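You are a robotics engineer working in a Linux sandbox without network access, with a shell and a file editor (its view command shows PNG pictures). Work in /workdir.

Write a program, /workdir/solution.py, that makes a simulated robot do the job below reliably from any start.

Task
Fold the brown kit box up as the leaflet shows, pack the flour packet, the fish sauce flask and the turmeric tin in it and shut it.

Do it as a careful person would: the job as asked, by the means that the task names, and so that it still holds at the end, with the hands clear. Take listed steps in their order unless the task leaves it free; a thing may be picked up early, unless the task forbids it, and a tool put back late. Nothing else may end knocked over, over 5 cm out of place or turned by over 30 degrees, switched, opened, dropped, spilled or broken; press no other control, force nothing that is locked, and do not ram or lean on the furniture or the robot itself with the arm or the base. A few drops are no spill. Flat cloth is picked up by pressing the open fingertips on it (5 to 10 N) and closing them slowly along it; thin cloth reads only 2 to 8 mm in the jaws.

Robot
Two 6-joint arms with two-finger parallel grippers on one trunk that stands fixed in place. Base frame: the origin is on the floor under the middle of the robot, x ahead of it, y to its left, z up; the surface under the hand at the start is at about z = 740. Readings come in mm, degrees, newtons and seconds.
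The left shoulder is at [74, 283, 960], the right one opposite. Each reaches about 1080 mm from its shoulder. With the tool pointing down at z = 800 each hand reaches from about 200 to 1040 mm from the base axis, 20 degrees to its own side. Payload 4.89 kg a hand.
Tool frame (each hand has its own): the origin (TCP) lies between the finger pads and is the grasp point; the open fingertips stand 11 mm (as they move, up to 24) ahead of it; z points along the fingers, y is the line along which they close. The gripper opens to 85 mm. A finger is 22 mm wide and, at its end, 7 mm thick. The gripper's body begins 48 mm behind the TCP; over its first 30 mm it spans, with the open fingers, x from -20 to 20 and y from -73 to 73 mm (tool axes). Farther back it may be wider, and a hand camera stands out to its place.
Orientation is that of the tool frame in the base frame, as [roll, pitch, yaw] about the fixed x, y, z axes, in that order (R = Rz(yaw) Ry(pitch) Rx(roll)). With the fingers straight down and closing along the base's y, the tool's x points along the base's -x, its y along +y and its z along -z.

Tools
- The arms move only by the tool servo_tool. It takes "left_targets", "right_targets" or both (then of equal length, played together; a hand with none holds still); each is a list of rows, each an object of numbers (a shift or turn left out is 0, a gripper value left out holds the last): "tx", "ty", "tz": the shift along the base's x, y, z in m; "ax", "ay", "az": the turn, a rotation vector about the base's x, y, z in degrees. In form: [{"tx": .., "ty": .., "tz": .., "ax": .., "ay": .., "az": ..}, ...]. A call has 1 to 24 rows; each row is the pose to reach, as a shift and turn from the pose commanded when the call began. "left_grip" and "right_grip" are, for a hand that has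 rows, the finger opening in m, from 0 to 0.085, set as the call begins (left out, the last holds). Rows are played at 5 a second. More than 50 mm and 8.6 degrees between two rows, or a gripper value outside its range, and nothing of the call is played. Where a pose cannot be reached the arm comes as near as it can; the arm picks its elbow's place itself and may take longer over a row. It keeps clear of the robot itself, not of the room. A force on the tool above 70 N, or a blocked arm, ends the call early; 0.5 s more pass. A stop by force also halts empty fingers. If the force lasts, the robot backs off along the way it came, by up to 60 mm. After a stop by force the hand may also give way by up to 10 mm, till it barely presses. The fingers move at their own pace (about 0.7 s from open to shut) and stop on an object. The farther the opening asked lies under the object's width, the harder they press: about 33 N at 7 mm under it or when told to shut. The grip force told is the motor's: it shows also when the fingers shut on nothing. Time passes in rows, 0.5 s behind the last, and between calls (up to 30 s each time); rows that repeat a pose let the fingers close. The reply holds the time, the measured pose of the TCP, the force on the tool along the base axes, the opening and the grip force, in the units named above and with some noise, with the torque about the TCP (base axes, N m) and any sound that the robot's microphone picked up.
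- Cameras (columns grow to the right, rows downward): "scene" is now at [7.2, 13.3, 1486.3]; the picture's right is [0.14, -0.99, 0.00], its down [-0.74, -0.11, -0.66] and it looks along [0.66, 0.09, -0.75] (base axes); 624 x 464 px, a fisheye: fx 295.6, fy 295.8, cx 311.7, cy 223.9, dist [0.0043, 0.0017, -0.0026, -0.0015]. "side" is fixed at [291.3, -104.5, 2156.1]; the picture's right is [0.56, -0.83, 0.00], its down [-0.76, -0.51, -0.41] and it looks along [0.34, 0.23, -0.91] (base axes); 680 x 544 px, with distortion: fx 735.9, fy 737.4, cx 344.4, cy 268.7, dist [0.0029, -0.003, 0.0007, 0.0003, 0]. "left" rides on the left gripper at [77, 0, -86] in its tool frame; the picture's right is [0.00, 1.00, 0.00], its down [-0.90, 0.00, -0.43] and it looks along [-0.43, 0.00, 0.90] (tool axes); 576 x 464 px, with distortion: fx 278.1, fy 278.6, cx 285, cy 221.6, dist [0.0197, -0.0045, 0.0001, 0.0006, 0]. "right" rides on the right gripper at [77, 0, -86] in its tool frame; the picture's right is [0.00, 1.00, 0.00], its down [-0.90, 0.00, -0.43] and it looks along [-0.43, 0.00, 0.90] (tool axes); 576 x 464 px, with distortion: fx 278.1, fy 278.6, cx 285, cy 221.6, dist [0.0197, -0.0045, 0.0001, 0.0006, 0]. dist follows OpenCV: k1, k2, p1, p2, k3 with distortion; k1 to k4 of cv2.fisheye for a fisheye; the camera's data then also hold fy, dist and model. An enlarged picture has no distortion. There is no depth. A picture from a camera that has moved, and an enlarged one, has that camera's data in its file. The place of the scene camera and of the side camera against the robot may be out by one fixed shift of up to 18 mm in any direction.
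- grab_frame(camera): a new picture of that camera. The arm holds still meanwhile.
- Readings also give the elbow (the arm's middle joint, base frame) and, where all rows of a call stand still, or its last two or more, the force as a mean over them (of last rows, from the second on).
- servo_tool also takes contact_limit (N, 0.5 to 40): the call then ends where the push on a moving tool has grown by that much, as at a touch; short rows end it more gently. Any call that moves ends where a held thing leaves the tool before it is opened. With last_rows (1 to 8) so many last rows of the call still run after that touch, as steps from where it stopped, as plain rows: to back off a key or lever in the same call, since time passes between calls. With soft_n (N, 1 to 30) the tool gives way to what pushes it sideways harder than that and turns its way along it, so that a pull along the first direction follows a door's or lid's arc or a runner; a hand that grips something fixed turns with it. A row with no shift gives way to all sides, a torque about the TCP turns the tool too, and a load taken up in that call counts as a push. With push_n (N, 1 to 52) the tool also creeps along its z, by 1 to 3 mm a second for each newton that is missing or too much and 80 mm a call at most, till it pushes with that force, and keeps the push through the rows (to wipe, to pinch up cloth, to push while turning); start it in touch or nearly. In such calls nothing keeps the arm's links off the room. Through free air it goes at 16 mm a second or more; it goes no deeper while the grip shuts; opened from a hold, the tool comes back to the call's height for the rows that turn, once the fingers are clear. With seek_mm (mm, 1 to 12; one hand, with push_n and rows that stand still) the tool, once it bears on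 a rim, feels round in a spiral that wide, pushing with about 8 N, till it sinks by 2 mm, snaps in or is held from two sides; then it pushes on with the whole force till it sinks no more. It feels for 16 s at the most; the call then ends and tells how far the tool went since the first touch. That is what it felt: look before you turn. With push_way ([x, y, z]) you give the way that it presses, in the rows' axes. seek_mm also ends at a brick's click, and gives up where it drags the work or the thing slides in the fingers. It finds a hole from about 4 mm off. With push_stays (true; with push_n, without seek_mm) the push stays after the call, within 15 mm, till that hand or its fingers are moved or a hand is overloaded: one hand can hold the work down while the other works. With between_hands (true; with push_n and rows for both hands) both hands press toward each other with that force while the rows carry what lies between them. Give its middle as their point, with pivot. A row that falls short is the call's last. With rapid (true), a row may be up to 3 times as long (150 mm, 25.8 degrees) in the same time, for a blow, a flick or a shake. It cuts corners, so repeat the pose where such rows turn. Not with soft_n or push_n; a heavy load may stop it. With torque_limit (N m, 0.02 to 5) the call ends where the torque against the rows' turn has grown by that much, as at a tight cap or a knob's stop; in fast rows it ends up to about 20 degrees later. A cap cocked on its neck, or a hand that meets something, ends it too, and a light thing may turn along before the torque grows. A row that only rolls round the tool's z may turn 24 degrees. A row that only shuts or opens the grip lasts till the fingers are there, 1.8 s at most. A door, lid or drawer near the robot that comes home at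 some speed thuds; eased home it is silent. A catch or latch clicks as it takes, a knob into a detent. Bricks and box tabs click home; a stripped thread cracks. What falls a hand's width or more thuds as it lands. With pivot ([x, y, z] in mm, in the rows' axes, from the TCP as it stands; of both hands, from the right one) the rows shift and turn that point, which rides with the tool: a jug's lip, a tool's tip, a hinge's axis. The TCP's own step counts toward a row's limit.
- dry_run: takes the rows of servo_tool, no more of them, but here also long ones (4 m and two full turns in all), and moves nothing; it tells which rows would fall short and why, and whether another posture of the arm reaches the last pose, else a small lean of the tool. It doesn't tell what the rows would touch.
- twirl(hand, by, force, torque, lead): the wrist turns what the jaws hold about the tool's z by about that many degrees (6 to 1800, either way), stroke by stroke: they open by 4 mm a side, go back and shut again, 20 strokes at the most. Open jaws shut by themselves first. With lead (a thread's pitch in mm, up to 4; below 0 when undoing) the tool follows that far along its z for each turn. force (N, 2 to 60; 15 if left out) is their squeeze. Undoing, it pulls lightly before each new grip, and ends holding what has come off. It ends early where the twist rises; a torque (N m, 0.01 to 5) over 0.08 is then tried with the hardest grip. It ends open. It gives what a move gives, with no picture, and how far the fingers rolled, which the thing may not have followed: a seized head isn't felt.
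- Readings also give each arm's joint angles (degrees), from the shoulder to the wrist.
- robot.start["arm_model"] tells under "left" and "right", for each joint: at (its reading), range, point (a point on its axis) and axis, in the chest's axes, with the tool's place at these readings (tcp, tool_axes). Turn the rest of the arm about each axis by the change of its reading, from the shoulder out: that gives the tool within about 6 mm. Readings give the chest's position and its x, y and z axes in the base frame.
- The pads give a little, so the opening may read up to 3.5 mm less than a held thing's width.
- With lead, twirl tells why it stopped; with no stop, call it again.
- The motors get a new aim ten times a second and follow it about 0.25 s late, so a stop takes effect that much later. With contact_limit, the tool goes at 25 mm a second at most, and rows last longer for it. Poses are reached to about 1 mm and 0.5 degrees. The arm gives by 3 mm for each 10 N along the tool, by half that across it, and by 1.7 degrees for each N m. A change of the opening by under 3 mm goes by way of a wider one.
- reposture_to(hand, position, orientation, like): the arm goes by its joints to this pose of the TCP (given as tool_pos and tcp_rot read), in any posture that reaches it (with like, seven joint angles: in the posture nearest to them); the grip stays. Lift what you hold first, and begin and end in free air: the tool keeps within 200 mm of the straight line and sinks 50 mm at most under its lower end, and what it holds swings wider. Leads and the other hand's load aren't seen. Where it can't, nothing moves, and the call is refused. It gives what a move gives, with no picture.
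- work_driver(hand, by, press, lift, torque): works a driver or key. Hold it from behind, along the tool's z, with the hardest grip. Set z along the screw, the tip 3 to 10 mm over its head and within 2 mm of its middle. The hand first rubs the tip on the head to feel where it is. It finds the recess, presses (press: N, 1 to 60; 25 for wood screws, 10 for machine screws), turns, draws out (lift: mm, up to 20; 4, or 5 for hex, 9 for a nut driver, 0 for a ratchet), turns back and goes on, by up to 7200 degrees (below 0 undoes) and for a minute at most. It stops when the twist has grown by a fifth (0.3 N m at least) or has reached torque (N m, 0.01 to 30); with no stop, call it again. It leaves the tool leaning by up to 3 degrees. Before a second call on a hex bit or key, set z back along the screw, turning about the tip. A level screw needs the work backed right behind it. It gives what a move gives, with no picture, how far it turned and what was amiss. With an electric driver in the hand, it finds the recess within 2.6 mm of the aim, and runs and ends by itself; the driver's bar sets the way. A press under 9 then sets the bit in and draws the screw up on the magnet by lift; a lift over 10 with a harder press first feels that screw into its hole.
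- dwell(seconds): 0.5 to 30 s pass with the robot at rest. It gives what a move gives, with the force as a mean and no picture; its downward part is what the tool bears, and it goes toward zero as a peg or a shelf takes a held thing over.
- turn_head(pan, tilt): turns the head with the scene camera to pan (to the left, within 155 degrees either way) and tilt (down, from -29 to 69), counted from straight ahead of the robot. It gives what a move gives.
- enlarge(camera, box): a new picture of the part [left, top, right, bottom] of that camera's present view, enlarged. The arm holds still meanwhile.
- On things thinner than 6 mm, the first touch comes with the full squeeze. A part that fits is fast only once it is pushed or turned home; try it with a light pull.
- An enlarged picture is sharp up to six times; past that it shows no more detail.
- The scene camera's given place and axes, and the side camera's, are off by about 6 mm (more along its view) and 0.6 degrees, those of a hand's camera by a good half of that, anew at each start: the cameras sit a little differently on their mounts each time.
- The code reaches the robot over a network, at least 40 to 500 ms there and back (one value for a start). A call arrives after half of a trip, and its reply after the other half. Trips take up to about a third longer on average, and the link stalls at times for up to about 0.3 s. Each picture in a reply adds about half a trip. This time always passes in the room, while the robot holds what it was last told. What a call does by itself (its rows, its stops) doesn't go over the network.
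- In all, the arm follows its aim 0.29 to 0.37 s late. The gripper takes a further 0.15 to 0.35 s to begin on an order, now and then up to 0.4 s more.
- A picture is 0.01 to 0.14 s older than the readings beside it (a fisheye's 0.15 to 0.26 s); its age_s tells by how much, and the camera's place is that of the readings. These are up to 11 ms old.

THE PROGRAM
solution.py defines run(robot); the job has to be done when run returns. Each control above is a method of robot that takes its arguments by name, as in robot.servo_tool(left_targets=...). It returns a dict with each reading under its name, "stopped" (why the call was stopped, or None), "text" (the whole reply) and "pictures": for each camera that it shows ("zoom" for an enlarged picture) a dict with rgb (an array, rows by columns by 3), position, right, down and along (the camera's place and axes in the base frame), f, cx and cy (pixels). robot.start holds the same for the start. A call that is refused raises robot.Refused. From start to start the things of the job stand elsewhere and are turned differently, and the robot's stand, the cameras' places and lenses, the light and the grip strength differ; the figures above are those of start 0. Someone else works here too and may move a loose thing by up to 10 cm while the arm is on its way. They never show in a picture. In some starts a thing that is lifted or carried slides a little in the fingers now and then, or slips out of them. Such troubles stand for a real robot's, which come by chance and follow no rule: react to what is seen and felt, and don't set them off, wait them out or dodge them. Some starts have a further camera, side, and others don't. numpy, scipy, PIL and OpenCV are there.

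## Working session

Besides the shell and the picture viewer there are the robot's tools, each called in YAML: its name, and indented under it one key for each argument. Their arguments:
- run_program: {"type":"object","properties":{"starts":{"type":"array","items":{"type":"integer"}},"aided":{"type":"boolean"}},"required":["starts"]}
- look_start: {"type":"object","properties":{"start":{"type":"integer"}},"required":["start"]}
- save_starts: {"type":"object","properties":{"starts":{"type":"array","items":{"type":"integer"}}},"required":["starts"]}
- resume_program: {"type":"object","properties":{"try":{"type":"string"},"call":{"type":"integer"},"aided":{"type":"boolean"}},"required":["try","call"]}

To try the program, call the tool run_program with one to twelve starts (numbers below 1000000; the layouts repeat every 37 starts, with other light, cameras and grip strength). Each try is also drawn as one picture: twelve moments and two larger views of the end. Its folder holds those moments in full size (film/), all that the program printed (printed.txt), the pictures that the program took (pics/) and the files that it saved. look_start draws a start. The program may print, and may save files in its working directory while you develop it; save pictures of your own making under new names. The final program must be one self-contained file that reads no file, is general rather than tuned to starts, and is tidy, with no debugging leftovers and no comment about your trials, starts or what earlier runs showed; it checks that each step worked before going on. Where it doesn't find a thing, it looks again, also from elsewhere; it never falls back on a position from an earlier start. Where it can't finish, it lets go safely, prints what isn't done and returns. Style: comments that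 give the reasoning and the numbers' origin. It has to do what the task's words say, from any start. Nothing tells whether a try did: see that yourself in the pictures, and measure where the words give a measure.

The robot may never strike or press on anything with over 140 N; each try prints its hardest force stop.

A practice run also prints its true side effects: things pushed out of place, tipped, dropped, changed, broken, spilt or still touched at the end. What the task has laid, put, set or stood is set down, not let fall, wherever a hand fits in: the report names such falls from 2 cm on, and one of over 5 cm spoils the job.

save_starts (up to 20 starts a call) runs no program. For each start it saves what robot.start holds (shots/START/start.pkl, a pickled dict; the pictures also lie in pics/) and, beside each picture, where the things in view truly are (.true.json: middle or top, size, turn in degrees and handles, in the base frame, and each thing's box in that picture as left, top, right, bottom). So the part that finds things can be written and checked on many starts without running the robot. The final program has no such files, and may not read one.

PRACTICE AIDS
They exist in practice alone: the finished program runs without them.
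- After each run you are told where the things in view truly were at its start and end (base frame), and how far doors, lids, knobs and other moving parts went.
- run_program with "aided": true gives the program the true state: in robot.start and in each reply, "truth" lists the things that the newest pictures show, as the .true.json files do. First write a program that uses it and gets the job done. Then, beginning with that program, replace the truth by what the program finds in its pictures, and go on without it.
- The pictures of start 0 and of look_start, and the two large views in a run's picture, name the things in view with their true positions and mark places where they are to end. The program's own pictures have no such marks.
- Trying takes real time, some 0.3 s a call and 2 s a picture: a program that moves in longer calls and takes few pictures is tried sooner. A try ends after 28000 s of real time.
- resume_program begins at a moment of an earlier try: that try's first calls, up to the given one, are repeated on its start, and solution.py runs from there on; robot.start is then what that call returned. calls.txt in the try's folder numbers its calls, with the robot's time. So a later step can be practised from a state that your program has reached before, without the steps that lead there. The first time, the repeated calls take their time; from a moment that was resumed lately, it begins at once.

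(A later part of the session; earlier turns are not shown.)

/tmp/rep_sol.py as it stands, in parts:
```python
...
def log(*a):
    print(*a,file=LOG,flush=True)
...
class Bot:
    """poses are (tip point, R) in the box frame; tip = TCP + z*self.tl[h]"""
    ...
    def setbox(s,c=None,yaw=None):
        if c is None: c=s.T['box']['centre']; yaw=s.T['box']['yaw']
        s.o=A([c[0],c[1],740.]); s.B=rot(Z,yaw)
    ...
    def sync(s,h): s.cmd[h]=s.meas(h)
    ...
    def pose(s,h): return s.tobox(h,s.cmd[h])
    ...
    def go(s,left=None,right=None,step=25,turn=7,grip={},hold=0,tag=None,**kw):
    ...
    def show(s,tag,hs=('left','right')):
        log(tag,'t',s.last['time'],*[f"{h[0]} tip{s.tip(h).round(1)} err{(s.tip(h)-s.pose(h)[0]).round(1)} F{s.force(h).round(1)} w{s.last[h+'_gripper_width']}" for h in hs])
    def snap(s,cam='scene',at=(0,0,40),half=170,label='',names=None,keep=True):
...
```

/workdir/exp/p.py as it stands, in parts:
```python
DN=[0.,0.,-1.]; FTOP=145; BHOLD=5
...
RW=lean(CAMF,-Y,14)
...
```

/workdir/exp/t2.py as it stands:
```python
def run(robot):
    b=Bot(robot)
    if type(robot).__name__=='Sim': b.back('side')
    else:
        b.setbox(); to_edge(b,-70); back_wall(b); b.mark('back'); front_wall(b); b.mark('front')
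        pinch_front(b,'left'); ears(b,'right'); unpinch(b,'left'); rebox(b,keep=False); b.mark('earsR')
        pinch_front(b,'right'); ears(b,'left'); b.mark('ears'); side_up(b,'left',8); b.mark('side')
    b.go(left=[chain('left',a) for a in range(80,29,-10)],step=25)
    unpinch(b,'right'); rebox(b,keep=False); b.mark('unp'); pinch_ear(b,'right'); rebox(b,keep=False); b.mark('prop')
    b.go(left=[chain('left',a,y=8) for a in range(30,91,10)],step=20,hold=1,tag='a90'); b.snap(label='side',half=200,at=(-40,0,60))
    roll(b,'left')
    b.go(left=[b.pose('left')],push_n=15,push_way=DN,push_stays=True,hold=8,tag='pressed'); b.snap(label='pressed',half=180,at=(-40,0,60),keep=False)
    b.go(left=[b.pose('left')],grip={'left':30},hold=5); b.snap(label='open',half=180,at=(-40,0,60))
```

```bash
cd /workdir; ./last | cut -c1-250 | grep -v "^swept\| swept \|^up t\|^slide"
```

```text
/workdir/runs/020_start0
   >> stopped in row 6 (left hand): touch 
hold t 8.3 l tip[-0.2 10.3  4.8] err[0. 0. 0.] F[-1.2 -4.  16.1] w62.2
drag t 11.7 l tip[ -0.5 -56.8   1.2] err[0. 0. 0.] F[-0.5  5.7 13.8] w63.3
  snap 0 edge {} box ([625.0, 67.0, 741.0], -89.0, 0)
  snap 0 seesaw {'bwall': -0.7, 'fwall': -3.9} box ([624.0, 67.0, 751.0], -89.0, 6)
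  snap 1 rest {'fwall': -1.2} box ([622.0, 70.0, 751.0], -88.0, 6)
   >> stopped in row 5 (left hand): touch 
hold t 30.5 l tip[ 20.7 -28.8   7.3] err[0. 0. 0.] F[-1.2 -1.2 30.1] w62.2
  snap 2 held {'bwall': 7.2, 'fwall': 1.3, 'lid': 5.2} box ([622.0, 70.0, 741.0], -88.0, 0)
top t 39.8 r tip[50.6 24.7 45.7] err[0.6 4.9 2.4] F[-0.5  7.9  3.7] w0.0
  snap 2 top {'bwall': 131.7, 'fwall': 1.3, 'lid': -9.7, 'rlwing': 1.0} box ([622.0, 70.0, 741.0], -88.0, 0)
  snap 2 rel {'bwall': 72.0, 'fwall': 1.2, 'rlwing': 1.5} box ([622.0, 70.0, 741.0], -88.0, 0)
===== back t 51.5
  snap 2  {'bwall': 71.9, 'fwall': 1.2, 'rlwing': 1.5} box ([622.0, 69.0, 741.0], -88.0, 0)
   >> stopped in row 5 (left hand): touch 
hold t 65.1 l tip[-14.3  24.    2.7] err[0. 0. 0.] F[ -2.6 -11.2  34.8] w62.7
a120 t 70.7 r tip[ 50.3 -36.6  55.7] err[ 0.3 -1.1  1.6] F[-0.1 -3.   0.5] w0.0
top t 72.5 r tip[ 50.  -15.   39.6] err[-0.  -1.9  2.4] F[-0.3 -4.8  5.2] w0.0
  snap 2 top {'bwall': 68.7, 'fwall': 140.4, 'lfear': -11.1, 'rfear': -11.1, 'rlwing': 1.3} box ([625.0, 69.0, 741.0], -87.0, 0)
  snap 3 rel {'bwall': 68.7, 'fwall': 83.6, 'lfear': -0.9, 'rfear': -0.9, 'rlwing': 1.3} box ([624.0, 69.0, 741.0], -87.0, 0)
===== front t 102.7
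pinch t 111.8 l tip[-40.7 -56.1  44.1] err[0. 0. 0.] F[ 0.  -1.4 12.4] w2.7
  snap 3 pinched {'bwall': 67.4, 'fwall': 90.1, 'lfear': -0.9, 'rfear': -0.9} box ([624.0, 69.0, 742.0], -87.0, 0)
  snap 3 rel {'bwall': 66.7, 'fwall': 90.3, 'lfear': -0.9, 'rbear': 77.5, 'rfear': -1.3, 'rlwing': 1.3} box ([625.0, 69.0, 742.0], -87.0, 0)
  snap 3 rel {'bwall': 63.8, 'fwall': 90.0, 'lfear': -0.9, 'rbear': 77.5, 'rfear': 86.9} box ([625.0, 69.0, 741.0], -87.0, 0)
  snap 3  {'fwall': 83.9, 'lfear': -0.9, 'rbear': 77.5, 'rfear': 86.9, 'rlwing': 1.3} box ([625.0, 69.0, 741.0], -87.0, 0)
===== earsR t 146.8
pinch t 159.0 r tip[ 39.5 -57.6  43.2] err[0. 0. 0.] F[-0.2 -1.7 12.2] w3.2
  snap 3 pinched {'bwall': 63.4, 'fwall': 90.1, 'lfear': -0.9, 'rbear': 77.4, 'rfear': 86.9, 'rlwing': 1.3} box ([624.0, 69.0, 742.0], -87.0, 0)
  snap 3 rel {'bwall': 65.3, 'fwall': 90.0, 'lbear': 77.9, 'lfear': -1.4, 'rbear': 77.4, 'rfear': 86.9} box ([625.0, 69.0, 741.0], -87.0, 0)
  snap 3 rel {'bwall': 62.9, 'fwall': 89.8, 'lbear': 77.9, 'lfear': 87.3, 'rbear': 77.4, 'rfear': 86.8} box ([625.0, 69.0, 741.0], -87.0, 0)
===== ears t 189.5
  snap 3 lifted {'bwall': 63.0, 'fwall': 75.3, 'lfear': 87.3, 'rbear': 77.3, 'rfear': 86.8, 'riwall': 0.7, 'rowall': 4.6, 'rwtop': 0.8} box ([623.0, 68.0, 762.0], -87.0, 10)
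down t 199.1 r tip[ 39.  -55.6  43.1] err[0. 0. 0.] F[ 2.8 -1.4 11.5] w2.5
  snap 4  {'bwall': 63.0, 'fwall': 89.3, 'lbear': 77.9, 'lfear': 87.2, 'liwall': 8.1, 'lowall': 13.5, 'lwtop': 8.8, 'rbear': 77.3, 'rfear': 86.8, 'rwtop': 0.8} box ([625.0, 69.0, 742.0], -87.0, 0)
a90 t 203.2 l tip[-100.4   -9.6  136.4] err[0. 0. 0.] F[-0.8 -0.5  0.4] w0.0
===== side t 203.2
  snap 4  {'fwall': 84.1, 'lbear': 77.9, 'lfear': 87.3, 'liwall': 1.3, 'lowall': 39.8, 'lwtop': 1.3, 'rfear': 86.8, 'rwtop': 0.8} box ([626.0, 69.0, 741.0], -87.0, 0)
===== unp t 211.9
ear t 219.8 r tip[90.4 38.  47.8] err[-0.6 -0.4  0.9] F[ 0.8 -0.   0.3] w2.7
  snap 4 ear pinched {'bwall': 62.0, 'fwall': 84.0, 'liwall': 1.2, 'lowall': 38.8, 'lwtop': 1.2, 'rbear': 89.0, 'rfear': 86.7, 'rlwing': 1.2, 'rwtop': 0.8} box ([628.0, 70.0, 741.0], -88.0, 0)
down t 222.0 r tip[90.5 38.1 47.8] err[0. 0. 0.] F[ 0.4 -2.5  8.6] w2.7
upright t 223.4 r tip[90.5 34.9 45.8] err[0. 0. 0.] F[0.3 1.2 4. ] w2.7
  snap 5 M [ 0.05 -0.29  0.05] {'bwall': 67.3, 'fwall': 84.0, 'liwall': 1.2, 'lowall': 38.8, 'lwtop': 1.2, 'rbear': 89.2, 'rfear': 86.7, 'rlwing': 1.2, 'rwtop': 0.8} box ([628.0, 69.0, 742.0], -88.0, 0)
upright t 224.9 r tip[90.6 31.3 43.7] err[0. 0. 0.] F[-0.   1.8  4.7] w2.7
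  snap 5 M [-0.04 -0.33  0.15] {'bwall': 72.3, 'fwall': 83.9, 'liwall': 1.2, 'lowall': 38.8, 'lwtop': 1.2, 'rbear': 89.0, 'rfear': 86.7, 'rlwing': 1.2, 'rwtop': 0.8} box ([629.0, 70.0, 742.0], -88.0, 0)
upright t 226.5 r tip[90.5 27.1 41.4] err[0. 0. 0.] F[1.4 0.9 3.5] w2.7
  snap 5 M [ 0.01 -0.14  0.1 ] {'bwall': 77.3, 'fwall': 83.9, 'liwall': 1.2, 'lowall': 38.7, 'lwtop': 1.2, 'rbear': 88.8, 'rfear': 86.7, 'rlwing': 1.2, 'rwtop': 0.8} box ([629.0, 70.0, 742.0], -88.0, 0)
upright t 228.0 r tip[90.7 24.  38.4] err[0. 0. 0.] F[0.3 1.6 4.4] w2.7
  snap 5 M [-0.07 -0.33  0.13] {'bwall': 82.2, 'fwall': 83.9, 'liwall': 1.2, 'lowall': 38.7, 'lwtop': 1.2, 'rbear': 88.5, 'rfear': 86.7, 'rlwing': 1.2, 'rwtop': 0.8} box ([629.0, 70.0, 741.0], -88.0, 0)
upright t 229.5 r tip[90.8 20.5 35.4] err[0. 0. 0.] F[-0.2 -1.   4.9] w2.7
  snap 5 M [-0.04 -0.42 -0.06] {'bwall': 87.1, 'fwall': 83.9, 'liwall': 1.2, 'lowall': 33.9, 'lwtop': 1.1, 'rbear': 88.1, 'rfear': 86.7, 'rlwing': 1.2, 'rwtop': 0.8} box ([629.0, 70.0, 741.0], -88.0, 0)
upright t 231.1 r tip[90.7 17.6 32.1] err[0. 0. 0.] F[-0.1  0.7  3.6] w2.7
  snap 5 M [-0.08 -0.33  0.1 ] {'bwall': 92.2, 'fwall': 80.9, 'liwall': 1.2, 'lowall': 33.9, 'lwtop': 1.1, 'rbear': 88.1, 'rfear': 86.6, 'rlwing': 1.2, 'rwtop': 0.8} box ([629.0, 70.0, 741.0], -89.0, 0)
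upright t 232.6 r tip[90.9 15.7 32.4] err[0. 0. 0.] F[1.  3.5 8.7] w2.7
  snap 5 M [-1.   -0.76  0.35] {'bwall': 92.5, 'fwall': 78.8, 'liwall': 1.2, 'lowall': 33.9, 'lwtop': 1.1, 'rbear': 88.1, 'rfear': 86.7, 'rlwing': 1.2, 'rwtop': 0.8} box ([627.0, 70.0, 742.0], -89.0, 0)
eased t 234.8 r tip[90.5 20.2 35.7] err[0. 0. 0.] F[ 0.5 -1.6 12. ] w2.7
  snap 5  {'bwall': 86.4, 'fwall': 78.8, 'liwall': 1.2, 'lowall': 34.0, 'lwtop': 1.1, 'rbear': 88.4, 'rfear': 86.7, 'rlwing': 1.2, 'rwtop': 0.8} box ([628.0, 70.0, 742.0], -88.0, 0)
===== prop t 234.8
a90 t 238.7 l tip[-101.5    6.9  137.6] err[ 0.4 -1.1  0.1] F[-0.4  0.   1. ] w0.0
  snap 5 side {'bwall': 86.5, 'fwall': 78.8, 'liwall': 4.2, 'lowall': 87.4, 'lwtop': 4.8, 'rbear': 88.6, 'rfear': 86.7, 'rlwing': 1.2, 'rwtop': 0.8} box ([627.0, 70.0, 742.0], -88.0, 0)
r160 t 243.1 l tip[-77.1   2.7  99.5] err[0. 0. 0.] F[-0.8  0.5  0.6] w76.5
down t 245.3 l tip[-77.2   3.7  37.2] err[ 0.8 -0.3 -0.8] F[ 0.5 -0.3  1.6] w75.9
  snap 6 down {'bwall': 86.6, 'lbear': 89.6, 'lfear': 94.1, 'liwall': 62.0, 'lowall': 90.0, 'lwtop': 70.7, 'rbear': 89.7, 'rfear': 86.7, 'rlwing': 1.2, 'rwtop': 0.8} box ([626.0, 69.0, 742.0], -87.0, 0)
w46 t 247.4 l tip[-83.9   4.2  22.6] err[ 1.1  0.2 -0.4] F[0.8 1.4 1.2] w46.1
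  snap 6 w46 {'bwall': 86.6, 'lbear': 89.4, 'lfear': 89.2, 'liwall': 88.2, 'lowall': 88.9, 'lwtop': 68.2, 'rbear': 89.2, 'rfear': 86.7, 'rlwing': 1.2, 'rwtop': 0.8} box ([627.0, 69.0, 741.0], -88.0, 0)
w24 t 249.7 l tip[-89.    3.9  18.7] err[ 1.5 -0.1 -0.3] F[ 3.3  1.7 -0.9] w24.6
  snap 6 w24 {'bwall': 86.7, 'lbear': 89.5, 'lfear': 89.5, 'liwall': 107.2, 'lowall': 89.5, 'lwtop': 64.4, 'rbear': 89.0, 'rfear': 86.7, 'rlwing': 1.2, 'rwtop': 0.8} box ([627.0, 69.0, 742.0], -88.0, 0)
w14 t 252.1 l tip[-89.1   4.   18.2] err[ 1.4 -0.  -0.8] F[ 3.7  1.1 -0.8] w14.5
  snap 7 w14 {'bwall': 86.7, 'lbear': 89.5, 'lfear': 90.0, 'liwall': 112.5, 'lowall': 89.9, 'lwtop': 63.6, 'rbear': 88.7, 'rfear': 86.7, 'rlwing': 1.2, 'rwtop': 0.8} box ([627.0, 70.0, 742.0], -88.0, 0)
w10 t 254.3 l tip[-89.4   3.7  18.1] err[0. 0. 0.] F[-0.1  0.4 -0.6] w10.6
  snap 7 w10 {'bwall': 86.7, 'lbear': 89.7, 'lfear': 89.8, 'liwall': 116.0, 'lowall': 90.1, 'lwtop': 62.3, 'rbear': 88.8, 'rfear': 86.7, 'rlwing': 1.2, 'rwtop': 0.8} box ([627.0, 70.0, 742.0], -88.0, 0)
w0 t 256.2 l tip[-90.5   4.5  19. ] err[ 0.   0.5 -0. ] F[ 4.4  1.6 -0.7] w9.1
  snap 7 w0 {'bwall': 86.7, 'lbear': 89.8, 'lfear': 89.8, 'liwall': 117.0, 'lowall': 90.2, 'lwtop': 62.8, 'rbear': 88.5, 'rfear': 86.7, 'rlwing': 1.2, 'rwtop': 0.8} box ([627.0, 70.0, 742.0], -88.0, 0)
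pressed t 259.0 l tip[-90.6   4.7  17.6] err[0. 0. 0.] F[-0.3 -2.9 14.4] w9.1
  snap 8 pressed {'bwall': 86.8, 'lbear': 89.8, 'lfear': 89.8, 'liwall': 116.5, 'lowall': 90.2, 'lwtop': 63.3, 'rbear': 88.6, 'rfear': 86.7, 'rlwing': 1.2, 'rwtop': 0.8} box ([627.0, 70.0, 741.0], -88.0, 0)
  snap 8 open {'bwall': 86.8, 'lbear': 89.5, 'lfear': 89.5, 'liwall': 108.7, 'lowall': 89.8, 'lwtop': 61.9, 'rbear': 88.6, 'rfear': 86.7, 'rlwing': 1.2, 'rwtop': 0.7} box ([627.0, 70.0, 741.0], -88.0, 0)
```

View /workdir/L/sheet0.jpg

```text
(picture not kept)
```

```bash
cd /workdir; tail -22 L/calls.txt; grep -i "sound\|click" L/replies.txt | head
```

```text
110 234.8 s servo_tool
111 234.9 s enlarge
112 238.7 s servo_tool
113 238.8 s enlarge
114 240.7 s servo_tool
115 243.1 s servo_tool
116 245.3 s servo_tool
117 245.4 s enlarge
118 247.4 s servo_tool
119 247.5 s enlarge
120 249.7 s servo_tool
121 249.8 s enlarge
122 252.1 s servo_tool
123 252.2 s enlarge
124 254.3 s servo_tool
125 254.4 s enlarge
126 256.2 s servo_tool
127 256.3 s enlarge
128 259.0 s servo_tool
129 259.1 s enlarge
130 261.7 s servo_tool
131 261.8 s enlarge
```

```bash
cd /workdir
cat > exp/t3.py <<'E'
def run(robot):
    b=Bot(robot); b.setbox([627,70],-88); b.w['right']=0; h='left'; s=-1
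    def S(l,k=False): b.snap(label=l,half=150,at=(-60,0,50),keep=k)
    S('start'); b.show('start')
    def push(n,l):
        b.go(left=[b.pose(h)],push_n=n,push_way=DN,hold=14,tag=l); log('grasp',b.last['left_grasp_force']); S(l,True)
        b.go(left=[b.pose(h)[0]+Z*(n*.25)],tag='eased'); b.sync(h)
    b.go(left=[((-90.5,4,21),RW)],grip={h:11},hold=2); b.go(left=[b.pose(h)],grip={h:0},hold=5); push(50,'low50')
    b.go(left=[b.pose(h)],grip={h:13},hold=5); S('loose'); b.sync(h)
    b.go(left=[((-90.5,4,50),RW)],hold=2); b.go(left=[b.pose(h)],grip={h:0},hold=5); push(50,'high50')
    b.go(left=[b.pose(h)],grip={h:30},hold=5); S('open',True)
E
./mk exp/p.py exp/t3.py >/dev/null
```

```text
(no output)
```

resume_program:
  try: "020_start0"
  call: 125
  aided: true

```text
start 0: the program ran to its end; ended at 277 s after 16 calls; force stops 0; side effects: kit right back ear is still touched; picture: runs/021_start0/film.png
truly, at the start (base frame, mm): brown kit box middle [691.0, 68.0, 741.0], turned -90.0 degrees; flour packet middle [664.0, 453.0, 748.0], turned -146.0 degrees; brown kit box inside top [695.0, 68.0, 743.0], turned -90.0 degrees; fish sauce flask middle [724.0, -288.0, 748.0], turned -164.0 degrees; turmeric tin middle [838.0, -215.0, 748.0], turned -55.0 degrees; brown kit box left inner wall middle [692.0, 277.0, 741.0], turned to 0.0 degrees (shut 90.0, open 0.0); brown kit box right front ear middle [599.0, -47.0, 741.0], turned to -0.0 degrees (shut 90.0, open 0.0); brown kit box left wall top middle [692.0, 238.0, 741.0], turned to 0.0 degrees (shut 90.0, open 0.0); brown kit box right inner wall middle [690.0, -141.0, 741.0], turned to 0.0 degrees (shut 90.0, open 0.0); brown kit box left front ear middle [600.0, 184.0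, 741.0], turned to -0.0 degrees (shut 90.0, open 0.0); brown kit box right wall top middle [691.0, -102.0, 741.0], turned to 0.0 degrees (shut 90.0, open 0.0); brown kit box left outer wall middle [691.0, 198.0, 741.0], turned to -0.0 degrees (shut 90.0, open 0.0); brown kit box right outer wall middle [691.0, -62.0, 741.0], turned to -0.0 degrees (shut 90.0, open 0.0); brown kit box front wall middle [598.0, 69.0, 741.0], turned to -0.0 degrees (shut 90.0, open 0.0); brown kit box left back ear middle [783.0, 183.0, 741.0], turned to 0.0 degrees (shut 90.0, open 0.0); brown kit box right back ear middle [782.0, -47.0, 741.0], turned to 0.0 degrees (shut 90.0, open 0.0)
truly, at the end (base frame, mm): brown kit box middle [628.0, 71.0, 742.0], turned -88.0 degrees; flour packet middle [664.0, 453.0, 748.0], turned -146.0 degrees; brown kit box inside top [632.0, 71.0, 743.0], turned -88.0 degrees; fish sauce flask middle [724.0, -288.0, 748.0], turned -164.0 degrees; turmeric tin middle [838.0, -215.0, 748.0], turned -55.0 degrees; brown kit box left inner wall middle [626.0, 157.0, 780.0], turned to 98.0 degrees (shut 90.0, open 0.0); brown kit box left outer wall middle [626.0, 164.0, 778.0], turned to 89.6 degrees (shut 90.0, open 0.0); brown kit box left wall top middle [626.0, 161.0, 815.0], turned to 81.4 degrees (shut 90.0, open 0.0); brown kit box right back ear middle [664.0, -19.0, 778.0], turned to 88.5 degrees (shut 90.0, open 0.0); brown kit box left front ear middle [590.0, 160.0, 780.0], turned to 89.5 degrees (shut 90.0, open 0.0); brown kit box left back ear middle [658.0, 162.0, 778.0], turned to 89.5 degrees (shut 90.0, open 0.0); brown kit box right front ear middle [595.0, -22.0, 779.0], turned to 86.9 degrees (shut 90.0, open 0.0); brown kit box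 right outer wall middle [632.0, -59.0, 742.0], turned to 0.5 degrees (shut 90.0, open 0.0); brown kit box right lid wing middle [693.0, -37.0, 869.0], turned to 1.1 degrees (shut 90.0, open 0.0); brown kit box right wall top middle [633.0, -99.0, 742.0], turned to 0.7 degrees (shut 90.0, open 0.0); brown kit box left lid wing middle [687.0, 182.0, 869.0], turned to -0.0 degrees (shut 90.0, open 0.0)
truly, parts that move: brown kit box left inner wall turns from 90 (shut) to 0 (open) degrees: 0 at the start, 0 to 114.4 on the way, 98 at the end; brown kit box right front ear turns from 90 (shut) to 0 (open) degrees: -0 at the start, -12.8 to 167.5 on the way, 86.9 at the end; brown kit box left wall top turns from 90 (shut) to 0 (open) degrees: 0 at the start, 0 to 82.4 on the way, 81.4 at the end; brown kit box right inner wall turns from 90 (shut) to 0 (open) degrees: 0 at the start, -0.1 to 0.6 on the way, 0.6 at the end; brown kit box left front ear turns from 90 (shut) to 0 (open) degrees: -0 at the start, -12.8 to 167.7 on the way, 89.5 at the end; brown kit box right wall top turns from 90 (shut) to 0 (open) degrees: 0 at the start, -0.1 to 0.8 on the way, 0.7 at the end; brown kit box left outer wall turns from 90 (shut) to 0 (open) degrees: -0 at the start, -0.4 to 90.3 on the way, 89.6 at the end; brown kit box right outer wall turns from 90 (shut) to 0 (open) degrees: -0 at the start, -0.1 to 4.6 on the way, 0.5 at the end
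```

```bash
cd /workdir; ./last | cut -c1-250
```

```text
/workdir/runs/021_start0
  snap 0 start {'bwall': 87.0, 'lbear': 89.6, 'lfear': 89.8, 'liwall': 112.3, 'lowall': 90.0, 'lwtop': 66.1, 'rbear': 88.8, 'rfear': 86.9, 'rlwing': 1.2, 'rwtop': 0.7} box ([627.0, 70.0, 742.0], -88.0, 0)
start t 251.6 l tip[-89.7   4.5  19.4] err[0. 0. 0.] F[-2.8  0.2 -0.7] w10.6 r tip[90.3 20.8 35.2] err[0. 0. 0.] F[ 0.5  0.5 10.3] w2.8
low50 t 260.4 l tip[-90.5   5.2  15.7] err[0. 0. 0.] F[ -5.7 -11.3  47. ] w9.0
grasp 32.8
  snap 0 low50 {'bwall': 87.4, 'lbear': 89.6, 'lfear': 89.6, 'liwall': 105.9, 'lowall': 90.0, 'lwtop': 74.3, 'rbear': 88.7, 'rfear': 86.9, 'rlwing': 1.1, 'rwtop': 0.7} box ([628.0, 70.0, 741.0], -88.0, 0)
eased t 261.6 l tip[-90.5   5.3  15.5] err[  0.    0.1 -12.7] F[-3.1 -5.9 22.1] w9.0
  snap 1 loose {'bwall': 87.3, 'lbear': 89.5, 'lfear': 90.1, 'liwall': 100.8, 'lowall': 89.9, 'lwtop': 78.5, 'rbear': 88.8, 'rfear': 86.9, 'rlwing': 1.1, 'rwtop': 0.7} box ([628.0, 70.0, 741.0], -88.0, 0)
   >>  ['heard: click, click']
high50 t 272.7 l tip[-90.2   7.5  42.1] err[0. 0. 0.] F[-2.3 -8.6 47.1] w9.5
grasp 32.7
  snap 1 high50 {'lbear': 89.9, 'lfear': 89.9, 'liwall': 98.1, 'lowall': 90.3, 'lwtop': 82.2, 'rbear': 88.8, 'rfear': 86.9, 'rlwing': 1.1, 'rwtop': 0.7} box ([628.0, 71.0, 741.0], -88.0, 0)
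eased t 273.9 l tip[-90.5   7.5  42.1] err[ -0.3   0.  -12.5] F[ 2.9  1.5 17.8] w9.5
  snap 2 open {'lbear': 89.5, 'lfear': 89.5, 'liwall': 98.0, 'lowall': 89.6, 'lwtop': 81.4, 'rbear': 88.6, 'rfear': 86.9, 'rlwing': 1.1, 'rwtop': 0.7} box ([628.0, 71.0, 742.0], -88.0, 0)
```

```bash
cd /workdir; ls
```

```text
L
__pycache__
exp
last
mk
pics
rep
runs
shots
solution.py
start0
tools
```

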